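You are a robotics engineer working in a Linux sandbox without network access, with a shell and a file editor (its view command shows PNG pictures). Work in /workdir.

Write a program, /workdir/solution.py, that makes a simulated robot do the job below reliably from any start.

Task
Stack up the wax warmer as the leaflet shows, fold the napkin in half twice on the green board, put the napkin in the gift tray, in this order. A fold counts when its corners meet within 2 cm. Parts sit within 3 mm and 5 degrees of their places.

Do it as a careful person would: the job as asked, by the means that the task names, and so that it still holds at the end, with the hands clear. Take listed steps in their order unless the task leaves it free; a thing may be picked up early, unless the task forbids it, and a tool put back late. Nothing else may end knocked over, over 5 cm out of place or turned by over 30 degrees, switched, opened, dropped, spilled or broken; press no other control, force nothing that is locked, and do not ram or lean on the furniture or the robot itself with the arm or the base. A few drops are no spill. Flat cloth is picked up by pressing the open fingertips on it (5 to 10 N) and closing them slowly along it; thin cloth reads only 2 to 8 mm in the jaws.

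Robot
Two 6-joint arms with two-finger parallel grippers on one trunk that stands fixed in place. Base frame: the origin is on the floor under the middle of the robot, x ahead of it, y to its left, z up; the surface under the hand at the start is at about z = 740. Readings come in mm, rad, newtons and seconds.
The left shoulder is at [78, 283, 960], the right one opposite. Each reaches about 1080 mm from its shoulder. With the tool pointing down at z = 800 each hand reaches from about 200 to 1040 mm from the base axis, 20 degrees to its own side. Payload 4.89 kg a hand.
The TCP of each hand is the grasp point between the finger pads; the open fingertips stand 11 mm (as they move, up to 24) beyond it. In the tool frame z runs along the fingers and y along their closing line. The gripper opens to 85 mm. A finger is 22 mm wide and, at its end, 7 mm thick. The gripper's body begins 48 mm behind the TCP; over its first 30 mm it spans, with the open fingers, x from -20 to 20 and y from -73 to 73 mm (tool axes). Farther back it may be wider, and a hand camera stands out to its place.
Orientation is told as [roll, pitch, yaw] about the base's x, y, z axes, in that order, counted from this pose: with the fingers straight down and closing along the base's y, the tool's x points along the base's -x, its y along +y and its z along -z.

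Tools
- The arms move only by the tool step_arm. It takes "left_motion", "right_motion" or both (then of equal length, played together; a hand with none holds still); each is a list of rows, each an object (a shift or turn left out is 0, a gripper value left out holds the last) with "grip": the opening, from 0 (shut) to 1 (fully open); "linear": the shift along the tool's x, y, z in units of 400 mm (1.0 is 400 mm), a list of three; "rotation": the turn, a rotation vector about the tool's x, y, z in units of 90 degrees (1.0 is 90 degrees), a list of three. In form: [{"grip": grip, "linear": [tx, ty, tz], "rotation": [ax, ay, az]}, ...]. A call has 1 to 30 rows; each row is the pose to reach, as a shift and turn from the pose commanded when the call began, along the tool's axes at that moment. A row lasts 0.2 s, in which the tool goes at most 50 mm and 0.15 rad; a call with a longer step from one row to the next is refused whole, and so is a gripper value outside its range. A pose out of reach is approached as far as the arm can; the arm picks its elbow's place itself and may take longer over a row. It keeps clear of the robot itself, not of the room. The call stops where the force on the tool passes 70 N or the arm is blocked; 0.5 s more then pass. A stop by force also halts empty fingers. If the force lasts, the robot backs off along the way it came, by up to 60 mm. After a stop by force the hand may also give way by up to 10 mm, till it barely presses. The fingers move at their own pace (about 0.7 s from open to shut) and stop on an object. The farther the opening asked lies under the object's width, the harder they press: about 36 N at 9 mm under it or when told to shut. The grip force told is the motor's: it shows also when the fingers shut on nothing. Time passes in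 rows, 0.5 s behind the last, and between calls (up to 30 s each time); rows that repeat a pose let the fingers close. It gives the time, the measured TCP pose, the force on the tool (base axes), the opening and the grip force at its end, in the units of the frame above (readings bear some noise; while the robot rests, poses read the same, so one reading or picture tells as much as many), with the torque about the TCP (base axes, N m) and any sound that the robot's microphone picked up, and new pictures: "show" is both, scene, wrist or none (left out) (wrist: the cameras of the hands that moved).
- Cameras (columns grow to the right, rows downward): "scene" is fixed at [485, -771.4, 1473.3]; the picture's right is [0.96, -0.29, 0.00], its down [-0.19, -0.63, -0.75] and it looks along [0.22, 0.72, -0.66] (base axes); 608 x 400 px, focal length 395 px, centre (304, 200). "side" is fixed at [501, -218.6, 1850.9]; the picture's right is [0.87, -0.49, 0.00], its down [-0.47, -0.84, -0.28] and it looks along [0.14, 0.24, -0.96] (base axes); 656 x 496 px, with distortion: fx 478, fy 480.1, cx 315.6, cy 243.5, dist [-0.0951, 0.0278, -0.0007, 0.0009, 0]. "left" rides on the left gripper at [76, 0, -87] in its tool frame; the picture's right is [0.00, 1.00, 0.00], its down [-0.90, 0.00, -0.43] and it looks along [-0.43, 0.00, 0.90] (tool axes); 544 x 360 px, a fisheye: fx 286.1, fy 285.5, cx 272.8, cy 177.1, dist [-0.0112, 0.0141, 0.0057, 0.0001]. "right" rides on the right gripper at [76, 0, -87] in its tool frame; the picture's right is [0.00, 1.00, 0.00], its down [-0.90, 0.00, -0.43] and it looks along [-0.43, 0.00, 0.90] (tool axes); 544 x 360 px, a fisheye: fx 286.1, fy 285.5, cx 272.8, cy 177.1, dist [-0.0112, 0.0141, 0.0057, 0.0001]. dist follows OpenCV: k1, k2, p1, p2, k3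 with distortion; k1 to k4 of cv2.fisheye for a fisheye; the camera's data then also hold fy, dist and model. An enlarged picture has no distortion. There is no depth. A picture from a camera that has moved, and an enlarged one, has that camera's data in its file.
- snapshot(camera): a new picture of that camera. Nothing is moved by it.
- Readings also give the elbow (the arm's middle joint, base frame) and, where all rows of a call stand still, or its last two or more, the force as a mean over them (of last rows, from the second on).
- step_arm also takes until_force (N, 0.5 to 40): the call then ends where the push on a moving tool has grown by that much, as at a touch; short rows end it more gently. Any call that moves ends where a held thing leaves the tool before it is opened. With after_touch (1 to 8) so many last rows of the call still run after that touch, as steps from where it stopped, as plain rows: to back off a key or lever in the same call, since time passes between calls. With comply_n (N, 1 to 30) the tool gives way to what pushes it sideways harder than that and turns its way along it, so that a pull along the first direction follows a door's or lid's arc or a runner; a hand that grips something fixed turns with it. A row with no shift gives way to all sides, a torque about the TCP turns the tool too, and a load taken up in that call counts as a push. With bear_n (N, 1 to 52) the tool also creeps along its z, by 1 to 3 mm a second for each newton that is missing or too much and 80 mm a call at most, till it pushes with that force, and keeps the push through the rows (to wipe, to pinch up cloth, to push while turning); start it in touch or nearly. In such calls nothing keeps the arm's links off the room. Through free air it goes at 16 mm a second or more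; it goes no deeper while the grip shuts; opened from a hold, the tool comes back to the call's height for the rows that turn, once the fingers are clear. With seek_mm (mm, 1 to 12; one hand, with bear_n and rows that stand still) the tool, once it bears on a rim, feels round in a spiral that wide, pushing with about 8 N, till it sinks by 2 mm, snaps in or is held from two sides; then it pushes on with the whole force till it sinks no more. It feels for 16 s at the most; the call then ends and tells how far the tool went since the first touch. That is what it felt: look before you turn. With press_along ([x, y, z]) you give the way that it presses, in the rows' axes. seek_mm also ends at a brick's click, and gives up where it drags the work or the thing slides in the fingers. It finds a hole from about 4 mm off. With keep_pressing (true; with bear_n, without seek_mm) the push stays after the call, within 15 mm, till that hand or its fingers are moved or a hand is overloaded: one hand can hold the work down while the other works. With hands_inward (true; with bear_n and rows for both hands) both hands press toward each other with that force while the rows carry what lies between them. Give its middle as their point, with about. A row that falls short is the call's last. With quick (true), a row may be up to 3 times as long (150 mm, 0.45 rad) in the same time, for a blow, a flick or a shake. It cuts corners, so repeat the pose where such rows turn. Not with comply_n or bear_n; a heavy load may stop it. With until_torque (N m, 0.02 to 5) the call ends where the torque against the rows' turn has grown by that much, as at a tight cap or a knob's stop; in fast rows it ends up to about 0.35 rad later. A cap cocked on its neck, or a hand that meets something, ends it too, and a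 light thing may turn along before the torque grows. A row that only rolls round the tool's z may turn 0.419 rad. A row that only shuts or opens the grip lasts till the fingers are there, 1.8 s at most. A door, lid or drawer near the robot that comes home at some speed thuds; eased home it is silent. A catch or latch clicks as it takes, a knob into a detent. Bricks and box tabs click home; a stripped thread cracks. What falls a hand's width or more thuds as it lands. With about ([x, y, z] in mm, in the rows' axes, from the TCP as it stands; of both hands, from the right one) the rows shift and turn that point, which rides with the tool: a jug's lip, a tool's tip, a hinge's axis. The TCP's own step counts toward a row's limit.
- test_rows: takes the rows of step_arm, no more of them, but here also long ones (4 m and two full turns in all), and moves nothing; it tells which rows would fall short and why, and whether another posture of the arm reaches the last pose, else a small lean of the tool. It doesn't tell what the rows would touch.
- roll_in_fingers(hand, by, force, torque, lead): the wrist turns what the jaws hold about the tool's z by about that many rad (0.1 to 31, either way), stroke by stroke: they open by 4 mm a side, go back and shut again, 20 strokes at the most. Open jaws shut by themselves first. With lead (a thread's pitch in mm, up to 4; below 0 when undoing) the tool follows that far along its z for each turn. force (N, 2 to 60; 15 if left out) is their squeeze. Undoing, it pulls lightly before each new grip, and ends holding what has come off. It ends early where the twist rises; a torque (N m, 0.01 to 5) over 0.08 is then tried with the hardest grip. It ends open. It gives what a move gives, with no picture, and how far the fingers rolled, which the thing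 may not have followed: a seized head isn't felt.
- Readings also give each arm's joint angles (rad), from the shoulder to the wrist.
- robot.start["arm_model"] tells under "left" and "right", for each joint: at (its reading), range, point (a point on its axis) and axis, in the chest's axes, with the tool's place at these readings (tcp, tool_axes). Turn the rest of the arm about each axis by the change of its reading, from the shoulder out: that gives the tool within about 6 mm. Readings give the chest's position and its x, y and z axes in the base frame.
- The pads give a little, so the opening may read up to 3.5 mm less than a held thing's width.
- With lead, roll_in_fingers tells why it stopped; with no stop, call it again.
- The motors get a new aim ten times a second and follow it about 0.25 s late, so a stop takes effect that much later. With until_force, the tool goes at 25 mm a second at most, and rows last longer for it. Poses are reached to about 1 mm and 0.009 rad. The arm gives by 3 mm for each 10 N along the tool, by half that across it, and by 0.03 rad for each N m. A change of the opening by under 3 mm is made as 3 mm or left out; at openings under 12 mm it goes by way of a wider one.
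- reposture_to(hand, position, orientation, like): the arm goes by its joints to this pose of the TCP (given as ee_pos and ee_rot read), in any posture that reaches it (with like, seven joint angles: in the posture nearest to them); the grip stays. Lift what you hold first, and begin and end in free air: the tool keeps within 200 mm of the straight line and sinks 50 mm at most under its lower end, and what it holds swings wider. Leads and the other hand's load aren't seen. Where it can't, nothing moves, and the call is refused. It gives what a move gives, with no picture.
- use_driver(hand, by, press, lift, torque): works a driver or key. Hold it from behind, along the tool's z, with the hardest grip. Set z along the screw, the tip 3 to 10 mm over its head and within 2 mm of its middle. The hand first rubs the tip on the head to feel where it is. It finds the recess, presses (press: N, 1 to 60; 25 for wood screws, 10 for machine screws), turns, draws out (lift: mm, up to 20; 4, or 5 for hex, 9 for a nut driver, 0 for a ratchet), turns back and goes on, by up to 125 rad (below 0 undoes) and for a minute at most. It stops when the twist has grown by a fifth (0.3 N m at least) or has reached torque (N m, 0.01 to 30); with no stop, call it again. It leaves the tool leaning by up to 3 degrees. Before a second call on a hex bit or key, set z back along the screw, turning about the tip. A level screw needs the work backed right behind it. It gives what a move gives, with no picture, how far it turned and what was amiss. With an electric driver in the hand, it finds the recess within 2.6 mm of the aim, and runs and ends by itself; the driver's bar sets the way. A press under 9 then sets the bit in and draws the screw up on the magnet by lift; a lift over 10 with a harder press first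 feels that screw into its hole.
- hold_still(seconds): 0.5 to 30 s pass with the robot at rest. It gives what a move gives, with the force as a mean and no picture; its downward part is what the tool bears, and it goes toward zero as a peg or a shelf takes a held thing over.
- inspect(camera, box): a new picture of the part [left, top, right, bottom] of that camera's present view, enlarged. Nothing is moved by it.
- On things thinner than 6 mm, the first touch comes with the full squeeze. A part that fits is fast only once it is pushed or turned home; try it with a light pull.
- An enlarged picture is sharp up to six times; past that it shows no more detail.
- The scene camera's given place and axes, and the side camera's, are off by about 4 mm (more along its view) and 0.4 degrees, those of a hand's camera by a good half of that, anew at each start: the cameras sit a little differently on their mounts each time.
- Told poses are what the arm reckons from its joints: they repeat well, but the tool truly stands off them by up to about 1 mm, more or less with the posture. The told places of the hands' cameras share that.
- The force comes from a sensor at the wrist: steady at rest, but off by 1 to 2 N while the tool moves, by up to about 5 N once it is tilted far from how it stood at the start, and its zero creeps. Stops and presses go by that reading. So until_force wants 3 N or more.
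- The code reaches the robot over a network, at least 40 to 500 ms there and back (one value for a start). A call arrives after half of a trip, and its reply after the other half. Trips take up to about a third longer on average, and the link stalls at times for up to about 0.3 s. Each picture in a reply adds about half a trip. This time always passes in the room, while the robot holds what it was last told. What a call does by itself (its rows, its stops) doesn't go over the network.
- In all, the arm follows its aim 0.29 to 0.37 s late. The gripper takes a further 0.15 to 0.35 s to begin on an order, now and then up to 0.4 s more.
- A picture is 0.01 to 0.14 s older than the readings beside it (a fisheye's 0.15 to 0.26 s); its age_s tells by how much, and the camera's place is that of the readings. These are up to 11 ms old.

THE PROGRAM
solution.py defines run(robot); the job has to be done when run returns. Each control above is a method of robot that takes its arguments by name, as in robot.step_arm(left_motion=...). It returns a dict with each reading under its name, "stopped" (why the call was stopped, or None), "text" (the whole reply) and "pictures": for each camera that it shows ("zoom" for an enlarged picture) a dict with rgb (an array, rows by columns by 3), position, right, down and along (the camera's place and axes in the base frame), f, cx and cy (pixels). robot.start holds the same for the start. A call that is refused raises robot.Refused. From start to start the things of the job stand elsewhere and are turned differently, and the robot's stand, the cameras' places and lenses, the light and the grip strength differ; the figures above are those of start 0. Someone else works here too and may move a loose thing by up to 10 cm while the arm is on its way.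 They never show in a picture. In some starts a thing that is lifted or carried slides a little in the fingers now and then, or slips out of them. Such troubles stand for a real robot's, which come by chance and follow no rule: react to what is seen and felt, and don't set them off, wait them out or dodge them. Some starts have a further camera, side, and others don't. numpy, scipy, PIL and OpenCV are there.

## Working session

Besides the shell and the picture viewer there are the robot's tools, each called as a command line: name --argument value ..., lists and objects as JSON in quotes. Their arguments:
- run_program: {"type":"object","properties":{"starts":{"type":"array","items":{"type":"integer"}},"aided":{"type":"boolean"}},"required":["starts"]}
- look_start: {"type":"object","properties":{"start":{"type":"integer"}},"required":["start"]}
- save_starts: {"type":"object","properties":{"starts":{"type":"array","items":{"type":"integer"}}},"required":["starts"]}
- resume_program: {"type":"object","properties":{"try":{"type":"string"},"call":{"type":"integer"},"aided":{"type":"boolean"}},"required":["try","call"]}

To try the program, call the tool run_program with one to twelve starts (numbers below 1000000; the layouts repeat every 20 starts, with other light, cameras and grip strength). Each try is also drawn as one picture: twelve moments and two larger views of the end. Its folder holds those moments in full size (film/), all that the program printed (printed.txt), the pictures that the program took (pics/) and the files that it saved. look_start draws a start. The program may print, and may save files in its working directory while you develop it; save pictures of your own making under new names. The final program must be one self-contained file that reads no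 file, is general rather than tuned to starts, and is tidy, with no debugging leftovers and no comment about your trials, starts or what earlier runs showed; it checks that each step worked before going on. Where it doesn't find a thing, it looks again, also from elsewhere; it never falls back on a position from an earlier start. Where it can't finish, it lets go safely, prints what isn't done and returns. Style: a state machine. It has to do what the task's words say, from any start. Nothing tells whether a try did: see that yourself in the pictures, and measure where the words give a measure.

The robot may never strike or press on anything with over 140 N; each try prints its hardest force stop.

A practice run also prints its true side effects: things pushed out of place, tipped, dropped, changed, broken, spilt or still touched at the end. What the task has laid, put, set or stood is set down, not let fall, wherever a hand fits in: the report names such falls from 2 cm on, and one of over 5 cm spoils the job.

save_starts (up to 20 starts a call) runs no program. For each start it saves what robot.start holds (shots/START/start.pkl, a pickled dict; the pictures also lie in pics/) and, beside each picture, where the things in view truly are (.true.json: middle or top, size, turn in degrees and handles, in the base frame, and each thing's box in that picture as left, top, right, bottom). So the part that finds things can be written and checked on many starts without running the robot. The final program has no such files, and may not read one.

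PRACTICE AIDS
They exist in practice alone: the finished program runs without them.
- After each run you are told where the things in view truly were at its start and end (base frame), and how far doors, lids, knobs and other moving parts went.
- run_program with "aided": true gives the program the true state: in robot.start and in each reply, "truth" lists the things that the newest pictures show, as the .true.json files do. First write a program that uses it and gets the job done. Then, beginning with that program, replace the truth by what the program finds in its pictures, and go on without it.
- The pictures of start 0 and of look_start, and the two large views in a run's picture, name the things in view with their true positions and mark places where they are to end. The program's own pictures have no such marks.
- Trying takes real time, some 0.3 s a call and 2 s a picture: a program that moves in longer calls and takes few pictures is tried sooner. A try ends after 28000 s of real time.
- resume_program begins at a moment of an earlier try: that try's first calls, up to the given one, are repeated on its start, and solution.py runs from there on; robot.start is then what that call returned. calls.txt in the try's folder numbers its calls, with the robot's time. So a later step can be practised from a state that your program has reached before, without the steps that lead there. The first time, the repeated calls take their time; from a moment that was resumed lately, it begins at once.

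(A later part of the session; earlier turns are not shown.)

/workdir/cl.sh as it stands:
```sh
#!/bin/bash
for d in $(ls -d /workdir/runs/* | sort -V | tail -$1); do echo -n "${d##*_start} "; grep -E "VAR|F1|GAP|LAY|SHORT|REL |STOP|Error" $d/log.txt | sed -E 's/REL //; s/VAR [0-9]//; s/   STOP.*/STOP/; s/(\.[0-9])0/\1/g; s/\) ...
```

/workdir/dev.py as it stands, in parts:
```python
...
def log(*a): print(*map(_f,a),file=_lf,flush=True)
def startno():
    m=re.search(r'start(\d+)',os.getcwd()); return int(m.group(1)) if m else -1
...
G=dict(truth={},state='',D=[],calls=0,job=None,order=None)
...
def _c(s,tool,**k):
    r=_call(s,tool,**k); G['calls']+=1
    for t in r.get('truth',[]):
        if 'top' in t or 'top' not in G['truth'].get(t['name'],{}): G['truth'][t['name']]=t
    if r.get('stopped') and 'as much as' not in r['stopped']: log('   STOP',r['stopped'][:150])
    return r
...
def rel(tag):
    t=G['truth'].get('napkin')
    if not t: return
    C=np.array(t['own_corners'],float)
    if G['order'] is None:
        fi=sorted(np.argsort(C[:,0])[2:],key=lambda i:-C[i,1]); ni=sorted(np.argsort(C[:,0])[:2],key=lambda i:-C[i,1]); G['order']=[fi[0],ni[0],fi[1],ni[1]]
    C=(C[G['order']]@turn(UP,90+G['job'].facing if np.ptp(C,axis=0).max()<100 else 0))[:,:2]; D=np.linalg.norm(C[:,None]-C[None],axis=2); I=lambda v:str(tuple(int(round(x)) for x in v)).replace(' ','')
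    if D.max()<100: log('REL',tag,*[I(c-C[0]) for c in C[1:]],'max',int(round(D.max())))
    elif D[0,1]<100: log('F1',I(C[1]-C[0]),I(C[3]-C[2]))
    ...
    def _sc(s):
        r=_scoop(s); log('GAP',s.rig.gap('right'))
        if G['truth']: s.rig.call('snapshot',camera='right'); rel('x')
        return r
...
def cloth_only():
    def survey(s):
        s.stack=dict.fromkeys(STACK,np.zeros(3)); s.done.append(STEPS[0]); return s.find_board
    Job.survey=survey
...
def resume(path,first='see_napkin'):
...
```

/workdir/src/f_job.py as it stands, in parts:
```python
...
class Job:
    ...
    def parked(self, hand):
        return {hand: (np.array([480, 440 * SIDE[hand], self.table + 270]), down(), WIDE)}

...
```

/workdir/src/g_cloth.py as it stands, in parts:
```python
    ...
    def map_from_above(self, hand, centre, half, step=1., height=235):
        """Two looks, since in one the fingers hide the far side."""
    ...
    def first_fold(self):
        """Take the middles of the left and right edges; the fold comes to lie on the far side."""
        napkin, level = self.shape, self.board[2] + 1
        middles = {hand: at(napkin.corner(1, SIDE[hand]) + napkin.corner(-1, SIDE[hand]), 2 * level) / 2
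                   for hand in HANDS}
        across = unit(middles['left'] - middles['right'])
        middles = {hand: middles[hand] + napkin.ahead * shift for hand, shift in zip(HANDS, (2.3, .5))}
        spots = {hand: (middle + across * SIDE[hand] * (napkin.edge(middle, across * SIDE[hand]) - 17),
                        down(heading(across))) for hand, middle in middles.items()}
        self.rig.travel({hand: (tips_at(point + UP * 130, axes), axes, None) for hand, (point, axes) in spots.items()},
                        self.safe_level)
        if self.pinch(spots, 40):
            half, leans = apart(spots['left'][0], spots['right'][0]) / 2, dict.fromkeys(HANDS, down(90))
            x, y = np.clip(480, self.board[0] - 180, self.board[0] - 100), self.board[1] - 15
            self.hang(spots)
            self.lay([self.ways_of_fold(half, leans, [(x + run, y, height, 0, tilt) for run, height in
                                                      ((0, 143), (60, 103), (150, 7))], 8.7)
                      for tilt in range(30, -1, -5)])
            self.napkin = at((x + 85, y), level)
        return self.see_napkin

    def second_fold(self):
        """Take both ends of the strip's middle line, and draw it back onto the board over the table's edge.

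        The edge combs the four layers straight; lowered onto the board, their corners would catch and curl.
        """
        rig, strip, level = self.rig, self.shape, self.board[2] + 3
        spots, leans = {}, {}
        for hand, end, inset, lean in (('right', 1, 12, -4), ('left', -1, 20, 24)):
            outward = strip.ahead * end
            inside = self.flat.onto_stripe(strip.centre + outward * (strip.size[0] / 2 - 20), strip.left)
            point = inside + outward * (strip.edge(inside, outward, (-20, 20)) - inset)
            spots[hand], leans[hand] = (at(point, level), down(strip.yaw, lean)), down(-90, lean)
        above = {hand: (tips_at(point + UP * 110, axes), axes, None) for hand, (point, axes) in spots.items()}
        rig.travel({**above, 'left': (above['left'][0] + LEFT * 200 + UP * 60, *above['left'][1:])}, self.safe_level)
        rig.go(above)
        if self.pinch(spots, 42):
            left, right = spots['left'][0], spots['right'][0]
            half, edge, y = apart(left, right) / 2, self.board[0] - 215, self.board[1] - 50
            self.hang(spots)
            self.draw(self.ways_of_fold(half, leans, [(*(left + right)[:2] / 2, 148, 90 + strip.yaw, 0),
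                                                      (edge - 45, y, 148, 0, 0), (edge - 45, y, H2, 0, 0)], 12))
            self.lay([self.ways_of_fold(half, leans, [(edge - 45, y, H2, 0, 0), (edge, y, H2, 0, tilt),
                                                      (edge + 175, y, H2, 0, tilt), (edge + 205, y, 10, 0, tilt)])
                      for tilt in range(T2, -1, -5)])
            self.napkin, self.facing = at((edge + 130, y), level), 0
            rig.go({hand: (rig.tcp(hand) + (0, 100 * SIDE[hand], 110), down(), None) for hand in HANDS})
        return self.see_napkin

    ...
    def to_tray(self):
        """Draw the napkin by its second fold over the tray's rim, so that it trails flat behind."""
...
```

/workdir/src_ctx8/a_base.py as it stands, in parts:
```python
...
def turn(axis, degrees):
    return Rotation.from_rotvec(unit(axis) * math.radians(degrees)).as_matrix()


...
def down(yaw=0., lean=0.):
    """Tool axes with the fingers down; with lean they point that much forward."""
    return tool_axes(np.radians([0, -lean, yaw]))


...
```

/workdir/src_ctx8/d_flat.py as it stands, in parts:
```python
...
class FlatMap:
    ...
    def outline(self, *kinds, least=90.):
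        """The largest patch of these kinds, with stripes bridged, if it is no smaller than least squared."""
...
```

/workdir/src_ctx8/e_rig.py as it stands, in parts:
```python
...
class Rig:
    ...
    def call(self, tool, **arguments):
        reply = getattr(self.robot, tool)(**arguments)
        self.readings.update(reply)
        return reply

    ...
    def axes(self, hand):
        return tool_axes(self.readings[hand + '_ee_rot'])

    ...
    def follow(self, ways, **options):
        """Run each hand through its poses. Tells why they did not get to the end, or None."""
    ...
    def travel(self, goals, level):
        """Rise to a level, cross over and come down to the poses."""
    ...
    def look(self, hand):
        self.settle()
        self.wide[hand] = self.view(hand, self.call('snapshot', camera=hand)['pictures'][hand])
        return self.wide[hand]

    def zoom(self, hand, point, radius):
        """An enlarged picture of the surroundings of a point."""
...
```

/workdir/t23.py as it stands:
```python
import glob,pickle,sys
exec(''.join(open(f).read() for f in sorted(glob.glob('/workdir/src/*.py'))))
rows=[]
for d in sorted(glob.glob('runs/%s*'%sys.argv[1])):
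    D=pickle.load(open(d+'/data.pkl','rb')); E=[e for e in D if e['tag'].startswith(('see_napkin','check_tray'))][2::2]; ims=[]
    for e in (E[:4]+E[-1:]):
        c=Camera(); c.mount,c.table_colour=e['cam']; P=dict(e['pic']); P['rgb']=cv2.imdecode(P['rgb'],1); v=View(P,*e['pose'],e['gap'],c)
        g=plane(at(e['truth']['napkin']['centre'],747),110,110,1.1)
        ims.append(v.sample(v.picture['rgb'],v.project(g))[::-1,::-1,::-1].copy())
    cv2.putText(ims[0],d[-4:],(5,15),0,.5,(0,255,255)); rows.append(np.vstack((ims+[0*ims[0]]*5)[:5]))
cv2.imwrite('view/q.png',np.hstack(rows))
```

resume_program --try "072_start1123" --call 98 --aided true

```text
start 1123: the program ran to its end; ended at 209 s after 19 calls; force stops 0; side effects: none; picture: runs/073_start1123/film.png
truly, at the start (base frame, mm): warmer foot middle [571.0, 376.0, 750.0], turned 90.0 degrees; tealight cup middle [702.0, 510.0, 749.0], turned -157.0 degrees; tealight middle [561.0, 591.0, 756.0], turned 104.0 degrees; warmer sleeve middle [860.0, 506.0, 775.0], turned -115.0 degrees; copper collar middle [678.0, 359.0, 749.0], turned -174.0 degrees; melting dish middle [797.0, 358.0, 750.0], turned -168.0 degrees; wax tart middle [631.0, 508.0, 748.0], turned -3.0 degrees; pierced dome middle [765.0, 609.0, 760.0], turned 167.0 degrees; napkin middle [693.0, 104.0, 744.0], its own corners [[541.0, 243.0, 745.0], [553.0, -38.0, 745.0], [837.0, -30.0, 745.0], [824.0, 251.0, 745.0]], 100% lying open; green board top [710.0, 80.0, 744.0], turned -90.0 degrees; gift tray top [722.0, -231.0, 745.0], turned -90.0 degrees; gift tray middle [722.0, -231.0, 751.0], turned -90.0 degrees; wax tablet middle [705.0, 820.0, 789.0], turned -82.0 degrees; folded class t-shirt middle [752.0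, 827.0, 771.0], turned -89.0 degrees; folded class t-shirt middle [744.0, 819.0, 750.0], turned -91.0 degrees
truly, at the end (base frame, mm): warmer foot middle [571.0, 376.0, 750.0], turned 90.0 degrees; tealight cup middle [702.0, 510.0, 749.0], turned -157.0 degrees; tealight middle [561.0, 591.0, 756.0], turned 104.0 degrees; warmer sleeve middle [860.0, 506.0, 775.0], turned -115.0 degrees; copper collar middle [678.0, 359.0, 749.0], turned -174.0 degrees; melting dish middle [797.0, 358.0, 750.0], turned -168.0 degrees; wax tart middle [631.0, 508.0, 748.0], turned -3.0 degrees; pierced dome middle [765.0, 609.0, 760.0], turned 167.0 degrees; napkin middle [635.0, 10.0, 749.0], its own corners [[580.0, 107.0, 745.0], [591.0, 104.0, 746.0], [545.0, 15.0, 764.0], [528.0, -12.0, 745.0]], 33% lying open; green board top [710.0, 80.0, 744.0], turned -90.0 degrees; gift tray top [722.0, -231.0, 745.0], turned -90.0 degrees; gift tray middle [722.0, -231.0, 751.0], turned -90.0 degrees; warmer leaflet middle [1069.0, 290.0, 873.0], turned -92.0 degrees
Done: stack the wax warmer
NOT DONE: fold the napkin twice
NOT DONE: put the napkin in the gift tray
```

```bash
cd /workdir; grep LAY runs/073*/log.txt; tail -3 runs/073*/log.txt
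```

```text
LAY 0 (512.0,81.0,897.0) (609,71,745) (503,102,770) (559,63,745) (489,92,786) 8.80
LAY 8 (462.0,85.0,897.0) (520,-4,741) (469,109,771) (478,17,729) (452,109,786) 9.20
LAY 16 (451.0,82.0,828.0) (470,-8,649) (461,106,702) (451,10,658) (444,108,716) 9.20
LAY 24 (451.0,82.0,769.0) (470,-11,591) (459,104,643) (451,7,599) (445,107,657) 9.20
LAY 0 (500.0,81.0,773.0) (487,-19,594) (494,106,645) (469,-2,604) (492,100,661) 8.80
LAY 8 (571.0,82.0,772.0) (473,-14,652) (475,107,703) (455,2,670) (476,103,717) 8.80
LAY 16 (641.0,82.0,772.0) (471,-9,735) (525,108,745) (485,15,758) (536,105,746) 8.80
LAY 24 (701.0,82.0,761.0) (527,-12,745) (580,107,745) (544,14,764) (591,104,746) 8.80
LAY 16 (641.0,82.0,772.0) (471,-9,735) (525,108,745) (485,15,758) (536,105,746) 8.80
LAY 24 (701.0,82.0,761.0) (527,-12,745) (580,107,745) (544,14,764) (591,104,746) 8.80
END None None cpu 0.91
```

```bash
cd /workdir; sed -i "s/zip(HANDS, (2.3, .5))/zip(HANDS, (0, 1.5))/; s/('left', -1, 20, 24)/('left', -1, 24, 24)/" src/g_cloth.py
sed -i "s/'max',int(round(D.max())))/'max',int(round(D.max())),'@%d'%C[0,1])/" dev.py
cat > solution.py <<'EOF'
import glob,sys
exec(''.join(open(f).read() for f in sorted(glob.glob('/workdir/src/*.py'))))
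exec(open('/workdir/dev.py').read())
H2=20; T2=30
def smooth_on_board(s): return s.to_tray
Job.smooth_on_board=smooth_on_board; Job.MOST_VISITS=4
cloth_only()
EOF
sed -i "s/if r.get('stopped') and 'as much as' not in r\['stopped'\]/if r.get('stopped') and 'as much as' not in r['stopped'] and not G['state'].startswith('turn')/" dev.py
```

```text
(no output)
```

run_program --starts '[1122,1123,1124,1129,1130,1133]' --aided true

```text
start 1122: the program ran to its end; ended at 303 s after 162 calls; force stops 0; side effects: none; picture: runs/074_start1122/film.png
truly, at the start (base frame, mm): warmer foot middle [743.0, 181.0, 750.0], turned 16.0 degrees; tealight cup middle [598.0, 156.0, 749.0], turned 165.0 degrees; tealight middle [848.0, 404.0, 756.0], turned -18.0 degrees; warmer sleeve middle [710.0, 287.0, 775.0], turned -91.0 degrees; copper collar middle [896.0, 222.0, 749.0], turned 101.0 degrees; melting dish middle [928.0, 312.0, 750.0], turned 38.0 degrees; wax tart middle [628.0, 260.0, 748.0], turned 148.0 degrees; pierced dome middle [624.0, 411.0, 760.0], turned 13.0 degrees; napkin middle [749.0, -82.0, 744.0], its own corners [[588.0, 46.0, 745.0], [619.0, -233.0, 745.0], [902.0, -206.0, 745.0], [870.0, 74.0, 745.0]], 100% lying open; green board top [760.0, -70.0, 744.0], turned -90.0 degrees; gift tray top [684.0, -377.0, 745.0], turned -92.0 degrees; gift tray middle [684.0, -377.0, 751.0], turned -92.0 degrees
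truly, at the end (base frame, mm): warmer foot middle [743.0, 181.0, 750.0], turned 16.0 degrees; tealight cup middle [598.0, 156.0, 749.0], turned 165.0 degrees; tealight middle [848.0, 404.0, 756.0], turned -18.0 degrees; warmer sleeve middle [710.0, 287.0, 775.0], turned -91.0 degrees; copper collar middle [896.0, 222.0, 749.0], turned 101.0 degrees; melting dish middle [928.0, 312.0, 750.0], turned 38.0 degrees; wax tart middle [628.0, 260.0, 748.0], turned 148.0 degrees; pierced dome middle [624.0, 411.0, 760.0], turned 13.0 degrees; napkin middle [679.0, -369.0, 749.0], its own corners [[755.0, -295.0, 746.0], [750.0, -316.0, 748.0], [731.0, -298.0, 750.0], [745.0, -296.0, 747.0]], 28% lying open; green board top [760.0, -70.0, 744.0], turned -90.0 degrees; gift tray top [684.0, -377.0, 745.0], turned -92.0 degrees; gift tray middle [684.0, -377.0, 751.0], turned -92.0 degrees
Done: stack the wax warmer
Done: fold the napkin twice
Done: put the napkin in the gift tray

start 1123: the program ran to its end; ended at 307 s after 162 calls; force stops 0; side effects: none; picture: runs/074_start1123/film.png
truly, at the start (base frame, mm): warmer foot middle [571.0, 376.0, 750.0], turned 90.0 degrees; tealight cup middle [702.0, 510.0, 749.0], turned -157.0 degrees; tealight middle [561.0, 591.0, 756.0], turned 104.0 degrees; warmer sleeve middle [860.0, 506.0, 775.0], turned -115.0 degrees; copper collar middle [678.0, 359.0, 749.0], turned -174.0 degrees; melting dish middle [797.0, 358.0, 750.0], turned -168.0 degrees; wax tart middle [631.0, 508.0, 748.0], turned -3.0 degrees; pierced dome middle [765.0, 609.0, 760.0], turned 167.0 degrees; napkin middle [693.0, 104.0, 744.0], its own corners [[541.0, 243.0, 745.0], [553.0, -38.0, 745.0], [837.0, -30.0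, 745.0], [824.0, 251.0, 745.0]], 100% lying open; green board top [710.0, 80.0, 744.0], turned -90.0 degrees; gift tray top [722.0, -231.0, 745.0], turned -90.0 degrees; gift tray middle [722.0, -231.0, 751.0], turned -90.0 degrees; wax tablet middle [705.0, 820.0, 789.0], turned -82.0 degrees; folded class t-shirt middle [752.0, 827.0, 771.0], turned -89.0 degrees; folded class t-shirt middle [744.0, 819.0, 750.0], turned -91.0 degrees
truly, at the end (base frame, mm): warmer foot middle [571.0, 376.0, 750.0], turned 90.0 degrees; tealight cup middle [702.0, 510.0, 749.0], turned -157.0 degrees; tealight middle [561.0, 591.0, 756.0], turned 104.0 degrees; warmer sleeve middle [860.0, 506.0, 775.0], turned -115.0 degrees; copper collar middle [678.0, 359.0, 749.0], turned -174.0 degrees; melting dish middle [797.0, 358.0, 750.0], turned -168.0 degrees; wax tart middle [631.0, 508.0, 748.0], turned -3.0 degrees; pierced dome middle [765.0, 609.0, 760.0], turned 167.0 degrees; napkin middle [717.0, -221.0, 748.0], its own corners [[791.0, -145.0, 746.0], [791.0, -172.0, 747.0], [766.0, -147.0, 750.0], [781.0, -146.0, 747.0]], 28% lying open; green board top [710.0, 80.0, 744.0], turned -90.0 degrees; gift tray top [722.0, -231.0, 745.0], turned -90.0 degrees; gift tray middle [722.0, -231.0, 751.0], turned -90.0 degrees
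Done: stack the wax warmer
Done: fold the napkin twice
Done: put the napkin in the gift tray

start 1124: the program ran to its end; ended at 324 s after 163 calls; force stops 0; side effects: none; picture: runs/074_start1124/film.png
truly, at the start (base frame, mm): warmer foot middle [710.0, 198.0, 750.0], turned -101.0 degrees; tealight cup middle [586.0, 279.0, 749.0], turned 157.0 degrees; tealight middle [853.0, 237.0, 756.0], turned 144.0 degrees; warmer sleeve middle [808.0, 434.0, 775.0], turned -10.0 degrees; copper collar middle [771.0, 308.0, 749.0], turned -12.0 degrees; melting dish middle [863.0, 341.0, 750.0], turned 36.0 degrees; wax tart middle [526.0, 217.0, 748.0], turned 88.0 degrees; pierced dome middle [598.0, 404.0, 760.0], turned 116.0 degrees; napkin middle [735.0, -79.0, 744.0], its own corners [[593.0, 70.0, 745.0], [585.0, -211.0, 745.0], [869.0, -223.0, 745.0], [876.0, 58.0, 745.0]], 100% lying open; green board top [710.0, -70.0, 744.0], turned -90.0 degrees; gift tray top [743.0, -371.0, 745.0], turned -91.0 degrees; warmer leaflet middle [1050.0, 100.0, 873.0], turned -85.0 degrees; gift tray middle [743.0, -371.0, 751.0], turned -91.0 degrees; wax tablet middle [705.0, 670.0, 789.0], turned -82.0 degrees; folded class t-shirt middle [752.0, 677.0, 771.0], turned -89.0 degrees; folded class t-shirt middle [744.0, 669.0, 750.0], turned -91.0 degrees
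truly, at the end (base frame, mm): warmer foot middle [711.0, 198.0, 750.0], turned -101.0 degrees; tealight cup middle [586.0, 279.0, 749.0], turned 157.0 degrees; tealight middle [853.0, 237.0, 756.0], turned 144.0 degrees; warmer sleeve middle [808.0, 434.0, 775.0], turned -10.0 degrees; copper collar middle [771.0, 308.0, 749.0], turned -12.0 degrees; melting dish middle [863.0, 341.0, 750.0], turned 36.0 degrees; wax tart middle [526.0, 217.0, 748.0], turned 88.0 degrees; pierced dome middle [598.0, 404.0, 760.0], turned 116.0 degrees; napkin middle [745.0, -376.0, 748.0], its own corners [[831.0, -321.0, 746.0], [820.0, -330.0, 749.0], [812.0, -311.0, 750.0], [820.0, -314.0, 746.0]], 27% lying open; green board top [710.0, -70.0, 744.0], turned -90.0 degrees; gift tray top [743.0, -371.0, 745.0], turned -91.0 degrees; gift tray middle [743.0, -371.0, 751.0], turned -91.0 degrees; wax tablet middle [705.0, 670.0, 789.0], turned -82.0 degrees; folded class t-shirt middle [752.0, 677.0, 771.0], turned -89.0 degrees; folded class t-shirt middle [744.0, 669.0, 750.0], turned -91.0 degrees
Done: stack the wax warmer
Done: fold the napkin twice
Done: put the napkin in the gift tray

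start 1129: the program ran to its end; ended at 316 s after 161 calls; force stops 0; side effects: none; picture: runs/074_start1129/film.png
truly, at the start (base frame, mm): warmer foot middle [758.0, 332.0, 750.0], turned -146.0 degrees; tealight cup middle [597.0, 308.0, 749.0], turned -103.0 degrees; tealight middle [688.0, 456.0, 756.0], turned -16.0 degrees; warmer sleeve middle [624.0, 563.0, 775.0], turned -122.0 degrees; copper collar middle [879.0, 326.0, 749.0], turned 35.0 degrees; melting dish middle [921.0, 452.0, 750.0], turned -92.0 degrees; wax tart middle [628.0, 374.0, 748.0], turned 143.0 degrees; pierced dome middle [803.0, 498.0, 760.0], turned 72.0 degrees; napkin middle [762.0, 63.0, 744.0], its own corners [[623.0, 215.0, 745.0], [610.0, -66.0, 745.0], [893.0, -84.0, 745.0], [906.0, 197.0, 745.0]], 100% lying open; green board top [760.0, 80.0, 744.0], turned -90.0 degrees; gift tray top [696.0, -245.0, 745.0], turned -94.0 degrees; gift tray middle [696.0, -245.0, 751.0], turned -94.0 degrees
truly, at the end (base frame, mm): warmer foot middle [758.0, 332.0, 750.0], turned -146.0 degrees; tealight cup middle [597.0, 308.0, 749.0], turned -103.0 degrees; tealight middle [688.0, 456.0, 756.0], turned -16.0 degrees; warmer sleeve middle [624.0, 563.0, 775.0], turned -122.0 degrees; copper collar middle [879.0, 326.0, 749.0], turned 35.0 degrees; melting dish middle [921.0, 452.0, 750.0], turned -92.0 degrees; wax tart middle [628.0, 374.0, 748.0], turned 143.0 degrees; pierced dome middle [803.0, 498.0, 760.0], turned 72.0 degrees; napkin middle [695.0, -240.0, 748.0], its own corners [[781.0, -183.0, 746.0], [760.0, -184.0, 749.0], [756.0, -174.0, 749.0], [772.0, -177.0, 746.0]], 28% lying open; green board top [760.0, 80.0, 744.0], turned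 -90.0 degrees; gift tray top [696.0, -245.0, 745.0], turned -94.0 degrees; gift tray middle [696.0, -245.0, 751.0], turned -94.0 degrees
Done: stack the wax warmer
Done: fold the napkin twice
Done: put the napkin in the gift tray

start 1130: the program ran to its end; ended at 295 s after 176 calls; force stops 0; side effects: none; picture: runs/074_start1130/film.png
truly, at the start (base frame, mm): warmer foot middle [633.0, 242.0, 750.0], turned 112.0 degrees; tealight cup middle [524.0, 439.0, 749.0], turned -129.0 degrees; tealight middle [470.0, 275.0, 756.0], turned 38.0 degrees; warmer sleeve middle [775.0, 291.0, 775.0], turned -74.0 degrees; copper collar middle [683.0, 357.0, 749.0], turned -85.0 degrees; melting dish middle [802.0, 190.0, 750.0], turned 80.0 degrees; wax tart middle [647.0, 528.0, 748.0], turned 32.0 degrees; pierced dome middle [782.0, 395.0, 760.0], turned -149.0 degrees; napkin middle [598.0, -9.0, 744.0], its own corners [[453.0, 138.0, 745.0], [451.0, -144.0, 745.0], [735.0, -151.0, 745.0], [736.0, 131.0, 745.0]], 100% lying open; green board top [610.0, -20.0, 744.0], turned -90.0 degrees; gift tray top [586.0, -322.0, 745.0], turned -87.0 degrees; gift tray middle [586.0, -322.0, 751.0], turned -87.0 degrees
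truly, at the end (base frame, mm): warmer foot middle [633.0, 242.0, 750.0], turned 112.0 degrees; tealight cup middle [524.0, 439.0, 749.0], turned -129.0 degrees; tealight middle [470.0, 275.0, 756.0], turned 38.0 degrees; warmer sleeve middle [775.0, 291.0, 775.0], turned -74.0 degrees; copper collar middle [683.0, 357.0, 749.0], turned -85.0 degrees; melting dish middle [802.0, 190.0, 750.0], turned 80.0 degrees; wax tart middle [647.0, 528.0, 748.0], turned 32.0 degrees; pierced dome middle [782.0, 395.0, 760.0], turned -149.0 degrees; napkin middle [581.0, -315.0, 748.0], its own corners [[652.0, -243.0, 746.0], [637.0, -247.0, 749.0], [634.0, -239.0, 749.0], [641.0, -239.0, 746.0]], 28% lying open; green board top [610.0, -20.0, 744.0], turned -90.0 degrees; gift tray top [586.0, -322.0, 745.0], turned -87.0 degrees; gift tray middle [586.0, -322.0, 751.0], turned -87.0 degrees; wax tablet middle [605.0, 720.0, 789.0], turned -82.0 degrees; folded class t-shirt middle [652.0, 727.0, 771.0], turned -89.0 degrees; folded class t-shirt middle [644.0, 719.0, 750.0], turned -91.0 degrees
Done: stack the wax warmer
Done: fold the napkin twice
Done: put the napkin in the gift tray

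start 1133: the program ran to its end; ended at 324 s after 165 calls; force stops 0; side effects: none; picture: runs/074_start1133/film.png
truly, at the start (base frame, mm): warmer foot middle [763.0, 259.0, 750.0], turned -79.0 degrees; tealight cup middle [645.0, 275.0, 749.0], turned 24.0 degrees; tealight middle [970.0, 331.0, 756.0], turned 123.0 degrees; warmer sleeve middle [681.0, 406.0, 775.0], turned -102.0 degrees; copper collar middle [864.0, 216.0, 749.0], turned -91.0 degrees; melting dish middle [862.0, 313.0, 750.0], turned 92.0 degrees; wax tart middle [861.0, 447.0, 748.0], turned 42.0 degrees; pierced dome middle [955.0, 425.0, 760.0], turned 161.0 degrees; napkin middle [736.0, -41.0, 744.0], its own corners [[593.0, 108.0, 745.0], [587.0, -173.0, 745.0], [870.0, -185.0, 745.0], [876.0, 97.0, 745.0]], 100% lying open; green board top [760.0, -20.0, 744.0], turned -90.0 degrees; gift tray top [707.0, -343.0, 745.0], turned -87.0 degrees; gift tray middle [707.0, -343.0, 751.0], turned -87.0 degrees; wax tablet middle [755.0, 720.0, 789.0], turned -82.0 degrees
truly, at the end (base frame, mm): warmer foot middle [763.0, 259.0, 750.0], turned -79.0 degrees; tealight cup middle [645.0, 275.0, 749.0], turned 24.0 degrees; tealight middle [970.0, 331.0, 756.0], turned 123.0 degrees; warmer sleeve middle [681.0, 406.0, 775.0], turned -102.0 degrees; copper collar middle [864.0, 216.0, 749.0], turned -91.0 degrees; melting dish middle [862.0, 313.0, 750.0], turned 92.0 degrees; wax tart middle [861.0, 447.0, 748.0], turned 42.0 degrees; pierced dome middle [955.0, 425.0, 760.0], turned 161.0 degrees; napkin middle [707.0, -341.0, 748.0], its own corners [[783.0, -273.0, 746.0], [769.0, -276.0, 749.0], [762.0, -268.0, 749.0], [772.0, -269.0, 746.0]],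 28% lying open; green board top [760.0, -20.0, 744.0], turned -90.0 degrees; gift tray top [707.0, -343.0, 745.0], turned -87.0 degrees; gift tray middle [707.0, -343.0, 751.0], turned -87.0 degrees; wax tablet middle [755.0, 720.0, 789.0], turned -82.0 degrees
Done: stack the wax warmer
Done: fold the napkin twice
Done: put the napkin in the gift tray
```

```bash
cd /workdir; ./cl.sh 6 500; python3 t23.py 074
```

```text
1122 g1.9 1.9|   SHORT left (741.7,40.1,912.3)(742.1,39.5,934.6)|F1 (-5,3)(-1,3)|g5.3 4.7|(12,-4)(-13,1)(-2,-4)=25 @-623|(11,-4)(-13,1)(-2,-5)=25 @-21|g1.9|x (11,-4)(-13,0)(-1,-7)=24 @-1|che (10,1)(-14,-2)(5,-20)=26 @-296|
1123 g2.0 2.0|F1 (-5,3)(-1,3)|g7.7 5.3|(11,-4)(-16,2)(-1,-9)=28 @-580|(11,-4)(-16,3)(-1,-10)=28 @127|g1.5|x (11,-4)(-16,3)(-1,-11)=28 @148|che (10,1)(-15,-1)(10,-26)=35 @-146|
1124 g4.7 2.1|F1 (-6,3)(0,3)|g2.9 4.4|(13,-4)(-7,2)(0,-3)=21 @-574|(13,-4)(-7,2)(0,-3)=21 @-24|g2.1|x (13,-5)(-7,2)(0,-6)=21 @-9|che (11,-7)(-8,3)(0,-16)=21 @-314|
1129 g1.9 1.9|F1 (-6,3)(-3,2)|g2.4 2.9|(10,-3)(-16,-1)(-16,-2)=26 @-626|(10,-3)(-16,-1)(-16,-2)=26 @130|g1.9|x (10,-4)(-16,1)(-15,-2)=26 @139|che (9,-6)(-16,3)(-12,-7)=27 @-177|
1130 g2.1 2.1|F1 (-4,2)(1,3)|g2.4 4.5|(11,-4)(-6,1)(0,-4)=18 @-477|(11,-5)(-6,0)(1,-5)=18 @28|g9.6|x (11,-4)(-6,1)(0,-4)=18 @42|che (11,-4)(-7,0)(-4,-8)=18 @-239|
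1133 g6.6 2.0|F1 (-6,2)(2,2)|g5.1 3.5|(10,-3)(-9,2)(-2,-1)=20 @-624|(10,-4)(-8,2)(-1,-2)=19 @23|g10.5|x (11,-4)(-8,2)(-1,-1)=20 @37|che (11,-4)(-10,1)(-3,-7)=22 @-269|
```

```bash
cd /workdir; python3 - <<'EOF'
p='src/g_cloth.py'; s=open(p).read()
s=s.replace("zip(HANDS, (0, 1.5))","zip(HANDS, (2.3, .5))")
s=s.replace("(('right', 1, 12, -4), ('left', -1, 24, 24))","(('left', 1, 12, -4), ('right', -1, 22, 24))").replace("down(-90, lean)","down(90, lean)")
s=s.replace("""        rig.travel({**above, 'left': (above['left'][0] + LEFT * 200 + UP * 60, *above['left'][1:])}, self.safe_level)
""","""        rig.travel({**above, 'right': (above['right'][0] + (0, -200, 60), *above['right'][1:])}, self.safe_level)
""").replace("148, 90 + strip.yaw, 0","148, strip.yaw - 90, 0")
open(p,'w').write(s)
EOF
cat > solution.py <<'EOF'
import glob,sys
exec(''.join(open(f).read() for f in sorted(glob.glob('/workdir/src/*.py'))))
exec(open('/workdir/dev.py').read())
H2=20; T2=30
Job.MOST_VISITS=5; Job.STROKES=Job.STROKES[:1]
cloth_only()
EOF
```

```text
(no output)
```

run_program --starts '[1122,1123,1124,1129,1130,1138]' --aided true

```text
start 1122: the program ran to its end; ended at 324 s after 176 calls; force stops 0; side effects: none; picture: runs/075_start1122/film.png
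truly, at the start (base frame, mm): warmer foot middle [743.0, 181.0, 750.0], turned 16.0 degrees; tealight cup middle [598.0, 156.0, 749.0], turned 165.0 degrees; tealight middle [848.0, 404.0, 756.0], turned -18.0 degrees; warmer sleeve middle [710.0, 287.0, 775.0], turned -91.0 degrees; copper collar middle [896.0, 222.0, 749.0], turned 101.0 degrees; melting dish middle [928.0, 312.0, 750.0], turned 38.0 degrees; wax tart middle [628.0, 260.0, 748.0], turned 148.0 degrees; pierced dome middle [624.0, 411.0, 760.0], turned 13.0 degrees; napkin middle [749.0, -82.0, 744.0], its own corners [[588.0, 46.0, 745.0], [619.0, -233.0, 745.0], [902.0, -206.0, 745.0], [870.0, 74.0, 745.0]], 100% lying open; green board top [760.0, -70.0, 744.0], turned -90.0 degrees; gift tray top [684.0, -377.0, 745.0], turned -92.0 degrees; gift tray middle [684.0, -377.0, 751.0], turned -92.0 degrees
truly, at the end (base frame, mm): warmer foot middle [743.0, 181.0, 750.0], turned 16.0 degrees; tealight cup middle [598.0, 156.0, 749.0], turned 165.0 degrees; tealight middle [848.0, 404.0, 756.0], turned -18.0 degrees; warmer sleeve middle [710.0, 287.0, 775.0], turned -91.0 degrees; copper collar middle [896.0, 222.0, 749.0], turned 101.0 degrees; melting dish middle [928.0, 312.0, 750.0], turned 38.0 degrees; wax tart middle [628.0, 260.0, 748.0], turned 148.0 degrees; pierced dome middle [624.0, 411.0, 760.0], turned 13.0 degrees; napkin middle [691.0, -368.0, 748.0], its own corners [[617.0, -294.0, 746.0], [630.0, -302.0, 746.0], [642.0, -293.0, 746.0], [630.0, -293.0, 747.0]], 28% lying open; green board top [760.0, -70.0, 744.0], turned -90.0 degrees; gift tray top [684.0, -377.0, 745.0], turned -92.0 degrees; gift tray middle [684.0, -377.0, 751.0], turned -92.0 degrees
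Done: stack the wax warmer
Done: fold the napkin twice
Done: put the napkin in the gift tray

start 1123: the program ran to its end; ended at 360 s after 206 calls; force stops 0; side effects: none; picture: runs/075_start1123/film.png
truly, at the start (base frame, mm): warmer foot middle [571.0, 376.0, 750.0], turned 90.0 degrees; tealight cup middle [702.0, 510.0, 749.0], turned -157.0 degrees; tealight middle [561.0, 591.0, 756.0], turned 104.0 degrees; warmer sleeve middle [860.0, 506.0, 775.0], turned -115.0 degrees; copper collar middle [678.0, 359.0, 749.0], turned -174.0 degrees; melting dish middle [797.0, 358.0, 750.0], turned -168.0 degrees; wax tart middle [631.0, 508.0, 748.0], turned -3.0 degrees; pierced dome middle [765.0, 609.0, 760.0], turned 167.0 degrees; napkin middle [693.0, 104.0, 744.0], its own corners [[541.0, 243.0, 745.0], [553.0, -38.0, 745.0], [837.0, -30.0, 745.0], [824.0, 251.0, 745.0]], 100% lying open; green board top [710.0, 80.0, 744.0], turned -90.0 degrees; gift tray top [722.0, -231.0, 745.0], turned -90.0 degrees; gift tray middle [722.0, -231.0, 751.0], turned -90.0 degrees; wax tablet middle [705.0, 820.0, 789.0], turned -82.0 degrees; folded class t-shirt middle [752.0, 827.0, 771.0], turned -89.0 degrees; folded class t-shirt middle [744.0, 819.0, 750.0], turned -91.0 degrees
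truly, at the end (base frame, mm): warmer foot middle [572.0, 376.0, 750.0], turned 90.0 degrees; tealight cup middle [702.0, 510.0, 749.0], turned -157.0 degrees; tealight middle [561.0, 591.0, 756.0], turned 104.0 degrees; warmer sleeve middle [860.0, 506.0, 775.0], turned -115.0 degrees; copper collar middle [678.0, 359.0, 749.0], turned -174.0 degrees; melting dish middle [797.0, 358.0, 750.0], turned -168.0 degrees; wax tart middle [631.0, 508.0, 748.0], turned -3.0 degrees; pierced dome middle [765.0, 609.0, 760.0], turned 167.0 degrees; napkin middle [727.0, -220.0, 750.0], its own corners [[637.0, -167.0, 746.0], [632.0, -182.0, 746.0], [692.0, -136.0, 764.0], [731.0, -125.0, 776.0]], 33% lying open; green board top [710.0, 80.0, 744.0], turned -90.0 degrees; gift tray top [722.0, -231.0, 745.0], turned -90.0 degrees; gift tray middle [722.0, -231.0, 751.0], turned -90.0 degrees
Stopped: no success in the step "check tray".
Done: stack the wax warmer
Done: fold the napkin twice
NOT DONE: put the napkin in the gift tray

start 1124: the program ran to its end; ended at 356 s after 178 calls; force stops 0; side effects: none; picture: runs/075_start1124/film.png
truly, at the start (base frame, mm): warmer foot middle [710.0, 198.0, 750.0], turned -101.0 degrees; tealight cup middle [586.0, 279.0, 749.0], turned 157.0 degrees; tealight middle [853.0, 237.0, 756.0], turned 144.0 degrees; warmer sleeve middle [808.0, 434.0, 775.0], turned -10.0 degrees; copper collar middle [771.0, 308.0, 749.0], turned -12.0 degrees; melting dish middle [863.0, 341.0, 750.0], turned 36.0 degrees; wax tart middle [526.0, 217.0, 748.0], turned 88.0 degrees; pierced dome middle [598.0, 404.0, 760.0], turned 116.0 degrees; napkin middle [735.0, -79.0, 744.0], its own corners [[593.0,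 70.0, 745.0], [585.0, -211.0, 745.0], [869.0, -223.0, 745.0], [876.0, 58.0, 745.0]], 100% lying open; green board top [710.0, -70.0, 744.0], turned -90.0 degrees; gift tray top [743.0, -371.0, 745.0], turned -91.0 degrees; warmer leaflet middle [1050.0, 100.0, 873.0], turned -85.0 degrees; gift tray middle [743.0, -371.0, 751.0], turned -91.0 degrees; wax tablet middle [705.0, 670.0, 789.0], turned -82.0 degrees; folded class t-shirt middle [752.0, 677.0, 771.0], turned -89.0 degrees; folded class t-shirt middle [744.0, 669.0, 750.0], turned -91.0 degrees
truly, at the end (base frame, mm): warmer foot middle [710.0, 198.0, 750.0], turned -101.0 degrees; tealight cup middle [586.0, 279.0, 749.0], turned 157.0 degrees; tealight middle [853.0, 237.0, 756.0], turned 144.0 degrees; warmer sleeve middle [808.0, 434.0, 775.0], turned -10.0 degrees; copper collar middle [771.0, 308.0, 749.0], turned -12.0 degrees; melting dish middle [863.0, 341.0, 750.0], turned 36.0 degrees; wax tart middle [526.0, 217.0, 748.0], turned 88.0 degrees; pierced dome middle [598.0, 404.0, 760.0], turned 116.0 degrees; napkin middle [739.0, -369.0, 748.0], its own corners [[664.0, -300.0, 748.0], [673.0, -305.0, 746.0], [681.0, -300.0, 746.0], [674.0, -299.0, 747.0]], 27% lying open; green board top [710.0, -70.0, 744.0], turned -90.0 degrees; gift tray top [743.0, -371.0, 745.0], turned -91.0 degrees; gift tray middle [743.0, -371.0, 751.0], turned -91.0 degrees; wax tablet middle [705.0, 670.0, 789.0], turned -82.0 degrees; folded class t-shirt middle [752.0, 677.0, 771.0], turned -89.0 degrees; folded class t-shirt middle [744.0, 669.0, 750.0], turned -91.0 degrees
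Done: stack the wax warmer
Done: fold the napkin twice
Done: put the napkin in the gift tray

start 1129: the program ran to its end; ended at 360 s after 177 calls; force stops 0; side effects: none; picture: runs/075_start1129/film.png
truly, at the start (base frame, mm): warmer foot middle [758.0, 332.0, 750.0], turned -146.0 degrees; tealight cup middle [597.0, 308.0, 749.0], turned -103.0 degrees; tealight middle [688.0, 456.0, 756.0], turned -16.0 degrees; warmer sleeve middle [624.0, 563.0, 775.0], turned -122.0 degrees; copper collar middle [879.0, 326.0, 749.0], turned 35.0 degrees; melting dish middle [921.0, 452.0, 750.0], turned -92.0 degrees; wax tart middle [628.0, 374.0, 748.0], turned 143.0 degrees; pierced dome middle [803.0, 498.0, 760.0], turned 72.0 degrees; napkin middle [762.0, 63.0, 744.0], its own corners [[623.0, 215.0, 745.0], [610.0, -66.0, 745.0], [893.0, -84.0, 745.0], [906.0, 197.0, 745.0]], 100% lying open; green board top [760.0, 80.0, 744.0], turned -90.0 degrees; gift tray top [696.0, -245.0, 745.0], turned -94.0 degrees; gift tray middle [696.0, -245.0, 751.0], turned -94.0 degrees
truly, at the end (base frame, mm): warmer foot middle [758.0, 332.0, 750.0], turned -146.0 degrees; tealight cup middle [597.0, 308.0, 749.0], turned -103.0 degrees; tealight middle [688.0, 456.0, 756.0], turned -16.0 degrees; warmer sleeve middle [624.0, 563.0, 775.0], turned -122.0 degrees; copper collar middle [879.0, 326.0, 749.0], turned 35.0 degrees; melting dish middle [921.0, 452.0, 750.0], turned -92.0 degrees; wax tart middle [628.0, 374.0, 748.0], turned 143.0 degrees; pierced dome middle [803.0, 498.0, 760.0], turned 72.0 degrees; napkin middle [695.0, -237.0, 748.0], its own corners [[625.0, -161.0, 746.0], [635.0, -166.0, 746.0], [645.0, -165.0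, 747.0], [636.0, -161.0, 747.0]], 28% lying open; green board top [760.0, 80.0, 744.0], turned -90.0 degrees; gift tray top [696.0, -245.0, 745.0], turned -94.0 degrees; gift tray middle [696.0, -245.0, 751.0], turned -94.0 degrees
Done: stack the wax warmer
Done: fold the napkin twice
Done: put the napkin in the gift tray

start 1130: the program ran to its end; ended at 328 s after 191 calls; force stops 0; side effects: none; picture: runs/075_start1130/film.png
truly, at the start (base frame, mm): warmer foot middle [633.0, 242.0, 750.0], turned 112.0 degrees; tealight cup middle [524.0, 439.0, 749.0], turned -129.0 degrees; tealight middle [470.0, 275.0, 756.0], turned 38.0 degrees; warmer sleeve middle [775.0, 291.0, 775.0], turned -74.0 degrees; copper collar middle [683.0, 357.0, 749.0], turned -85.0 degrees; melting dish middle [802.0, 190.0, 750.0], turned 80.0 degrees; wax tart middle [647.0, 528.0, 748.0], turned 32.0 degrees; pierced dome middle [782.0, 395.0, 760.0], turned -149.0 degrees; napkin middle [598.0, -9.0, 744.0], its own corners [[453.0, 138.0, 745.0], [451.0, -144.0, 745.0], [735.0, -151.0, 745.0], [736.0, 131.0, 745.0]], 100% lying open; green board top [610.0, -20.0, 744.0], turned -90.0 degrees; gift tray top [586.0, -322.0, 745.0], turned -87.0 degrees; gift tray middle [586.0, -322.0, 751.0], turned -87.0 degrees
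truly, at the end (base frame, mm): warmer foot middle [633.0, 242.0, 750.0], turned 112.0 degrees; tealight cup middle [524.0, 439.0, 749.0], turned -129.0 degrees; tealight middle [470.0, 275.0, 756.0], turned 38.0 degrees; warmer sleeve middle [775.0, 291.0, 775.0], turned -74.0 degrees; copper collar middle [683.0, 357.0, 749.0], turned -85.0 degrees; melting dish middle [802.0, 190.0, 750.0], turned 80.0 degrees; wax tart middle [647.0, 528.0, 748.0], turned 32.0 degrees; pierced dome middle [782.0, 395.0, 760.0], turned -149.0 degrees; napkin middle [587.0, -315.0, 748.0], its own corners [[509.0, -245.0, 747.0], [522.0, -251.0, 746.0], [529.0, -246.0, 746.0], [519.0, -245.0, 747.0]], 28% lying open; green board top [610.0, -20.0, 744.0], turned -90.0 degrees; gift tray top [586.0, -322.0, 745.0], turned -87.0 degrees; gift tray middle [586.0, -322.0, 751.0], turned -87.0 degrees; wax tablet middle [605.0, 720.0, 789.0], turned -82.0 degrees; folded class t-shirt middle [652.0, 727.0, 771.0], turned -89.0 degrees; folded class t-shirt middle [644.0, 719.0, 750.0], turned -91.0 degrees
Done: stack the wax warmer
Done: fold the napkin twice
Done: put the napkin in the gift tray

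start 1138: the program ran to its end; ended at 339 s after 176 calls; force stops 0; side effects: none; picture: runs/075_start1138/film.png
truly, at the start (base frame, mm): warmer foot middle [787.0, 152.0, 750.0], turned -175.0 degrees; tealight cup middle [673.0, 221.0, 749.0], turned -147.0 degrees; tealight middle [641.0, 112.0, 756.0], turned -147.0 degrees; warmer sleeve middle [771.0, 295.0, 775.0], turned -40.0 degrees; copper collar middle [903.0, 151.0, 749.0], turned 38.0 degrees; melting dish middle [876.0, 260.0, 750.0], turned -8.0 degrees; wax tart middle [644.0, 378.0, 748.0], turned 50.0 degrees; pierced dome middle [782.0, 400.0, 760.0], turned -101.0 degrees; napkin middle [784.0, -141.0, 744.0], its own corners [[636.0, 3.0, 745.0], [640.0, -279.0, 745.0], [923.0, -280.0, 745.0], [920.0, 1.0, 745.0]], 100% lying open; green board top [760.0, -120.0, 744.0], turned -90.0 degrees; gift tray top [781.0, -430.0, 745.0], turned -95.0 degrees; gift tray middle [781.0, -430.0, 751.0], turned -95.0 degrees; wax tablet middle [755.0, 620.0, 789.0], turned -82.0 degrees; folded class t-shirt middle [802.0, 627.0, 771.0], turned -89.0 degrees
truly, at the end (base frame, mm): warmer foot middle [787.0, 152.0, 750.0], turned -175.0 degrees; tealight cup middle [673.0, 221.0, 749.0], turned -147.0 degrees; tealight middle [641.0, 112.0, 756.0], turned -147.0 degrees; warmer sleeve middle [771.0, 295.0, 775.0], turned -40.0 degrees; copper collar middle [903.0, 151.0, 749.0], turned 38.0 degrees; melting dish middle [876.0, 260.0, 750.0], turned -8.0 degrees; wax tart middle [644.0, 378.0, 748.0], turned 50.0 degrees; pierced dome middle [782.0, 400.0, 760.0], turned -101.0 degrees; napkin middle [783.0, -425.0, 748.0], its own corners [[712.0, -351.0, 747.0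], [719.0, -356.0, 746.0], [735.0, -350.0, 746.0], [721.0, -349.0, 746.0]], 27% lying open; green board top [760.0, -120.0, 744.0], turned -90.0 degrees; gift tray top [781.0, -430.0, 745.0], turned -95.0 degrees; wax tablet middle [755.0, 620.0, 789.0], turned -82.0 degrees; gift tray middle [781.0, -430.0, 751.0], turned -95.0 degrees; folded class t-shirt middle [802.0, 627.0, 771.0], turned -89.0 degrees; folded class t-shirt middle [794.0, 619.0, 750.0], turned -91.0 degrees
Done: stack the wax warmer
Done: fold the napkin twice
Done: put the napkin in the gift tray
```

```bash
cd /workdir; ./cl.sh 6 500; python3 t23.py 075
```

```text
1122 g1.9 1.9|   SHORT left (741.3,39.3,914.8)(742.2,38.6,934.6)|F1 (-5,2)(0,3)|g3.7 6.8|(-11,-2)(12,0)(-2,-17)=23 @-625|(-11,-2)(12,1)(-2,-16)=23 @-19|(-11,-1)(12,1)(-1,-13)=23 @-12|g1.9|x (-10,1)(13,1)(0,-14)=23 @3|che (-13,-1)(12,0)(0,-9)=25 @-293|
1123 g2.0 2.0|F1 (-9,2)(-1,2)|g3.5 9.9|F1 (-92,-37)(-60,-48)|F1 (-88,-36)(-59,-49)|F1 (-88,-31)(-62,-49)|g1.5|F1 (-88,-30)(-63,-48)|
1124 g2.1 2.1|F1 (-5,3)(1,3)|g4.7 5.2|(-11,-2)(8,0)(-2,-11)=19 @-574|(-11,-2)(7,0)(-2,-11)=18 @-19|(-8,2)(7,-1)(-3,-11)=15 @-15|g2.9|x (-9,3)(7,-1)(-3,-11)=16 @-4|che (-10,-1)(7,-1)(-1,-6)=17 @-299|
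1129 g1.9 1.9|F1 (-5,2)(0,2)|g2.4 5.1|(-12,-2)(9,-3)(-2,-6)=21 @-626|(-12,-2)(9,-3)(-2,-6)=21 @130|(-8,2)(9,-3)(-2,-5)=18 @133|g2.4|x (-7,3)(10,-4)(-1,-6)=18 @142|che (-11,0)(9,-4)(-1,-5)=20 @-161|
1130 g2.1 2.1|F1 (-6,2)(0,2)|g2.4 2.4|(-12,-1)(10,0)(1,-8)=22 @-474|(-12,-2)(10,-1)(1,-8)=22 @30|(-9,1)(10,-1)(1,-8)=19 @35|g2.4|x (-9,2)(10,-1)(1,-8)=19 @45|che (-10,0)(10,-1)(3,-6)=20 @-245|
1138 g2.1 3.9|   SHORT left (739.7,-10.7,911.9)(741.1,-11.7,935.2)|F1 (-7,3)(-4,3)|g5.2 7.3|(-13,-2)(14,-1)(-1,-14)=27 @-625|(-8,-3)(14,0)(0,-15)=22 @-69|(-8,-3)(14,0)(-2,-13)=22 @-66|g2.3|x (-8,-3)(15,0)(-1,-13)=23 @-55|che (-9,-2)(14,-1)(-2,-7)=23 @-349|
```

```bash
cd /workdir; ls runs/074_start1123/*.pkl runs/074_start1122/*.pkl runs/074_start1129/*.pkl | tr '\n' ' '; cat > exp12.py <<'EOF'
def cs(s,tag):
    s.rig.call('snapshot',camera='scene'); t=G['truth']['napkin']
    C=(np.array(t['own_corners'],float)[G['order']]@turn(UP,90+s.facing))[:,:2]; I=lambda v:str(tuple(int(round(x)) for x in v)).replace(' ','')
    log('LAY',tag,''.join(I(c-C[0]) for c in C[1:])+'=%d'%round(np.linalg.norm(C[:,None]-C[None],axis=2).max()),'@%d'%C[0,1])
def chunks(s,CH,pic=False):
    _fw=Rig.follow
    def draw(ways):
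        n=len(next(iter(ways.values())))
        for a in range(0,n,CH):
            s.rig.follow({h:w[a:a+CH] for h,w in ways.items()}); cs(s,'%d g%.1f'%(a,s.rig.gap('right')))
            if pic: watch(s)
    s.draw=draw
def watch(s,r=45):
    rig=s.rig; p=rig.tcp('right')+rig.axes('right')[:,2]*24
    rig.travel({'left':(at(p+(-135,30,0),s.table+62),down(0,55),WIDE)},s.table+62)
    if 'left' not in rig.wide: rig.look('left')
    rig.zoom('left',p+(-30,0,0),r)
def reshape(s):
    s.rig.travel(s.parked('right'),s.safe_level); s.rig.call('snapshot',camera='scene')
    s.napkin=np.array(G['truth']['napkin']['centre'],float); s.flat=s.map_from_above('left',at(s.napkin,s.board[2]+2),200); s.shape=s.flat.outline('napkin'); s.rig.travel(s.parked('left'),s.safe_level)
def bench(name,steps,k=-2):
    f=sorted(glob.glob('/workdir/runs/%s_start%d/state*.pkl'%(name,startno())),key=lambda f:int(f.split('state')[1][:-4]))[k]
    def go_on(s):
        reshape(s); cs(s,'start')
        for step in steps: step(s)
    Job.go_on=go_on; Job.withdraw=lambda s:None; resume(f,'go_on')
EOF
cat > solution.py <<'EOF'
import glob,sys
exec(''.join(open(f).read() for f in sorted(glob.glob('/workdir/src/*.py'))))
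exec(open('/workdir/dev.py').read()); exec(open('/workdir/exp12.py').read())
def carry(s):
    chunks(s,6); s.to_tray(); cs(s,'off')
bench('074',[carry])
EOF
```

```text
runs/074_start1122/data.pkl runs/074_start1122/state106.pkl runs/074_start1122/state122.pkl runs/074_start1122/state151.pkl runs/074_start1122/state54.pkl runs/074_start1122/state76.pkl runs/074_start1123/data.pkl runs/074_start1123/state105.pkl runs/074_start1123/state122.pkl runs/074_start1123/state151.pkl runs/074_start1123/state54.pkl runs/074_start1123/state76.pkl runs/074_start1129/data.pkl runs/074_start1129/state104.pkl runs/074_start1129/state121.pkl runs/074_start1129/state150.pkl runs/074_start1129/state54.pkl runs/074_start1129/state76.pkl 
```

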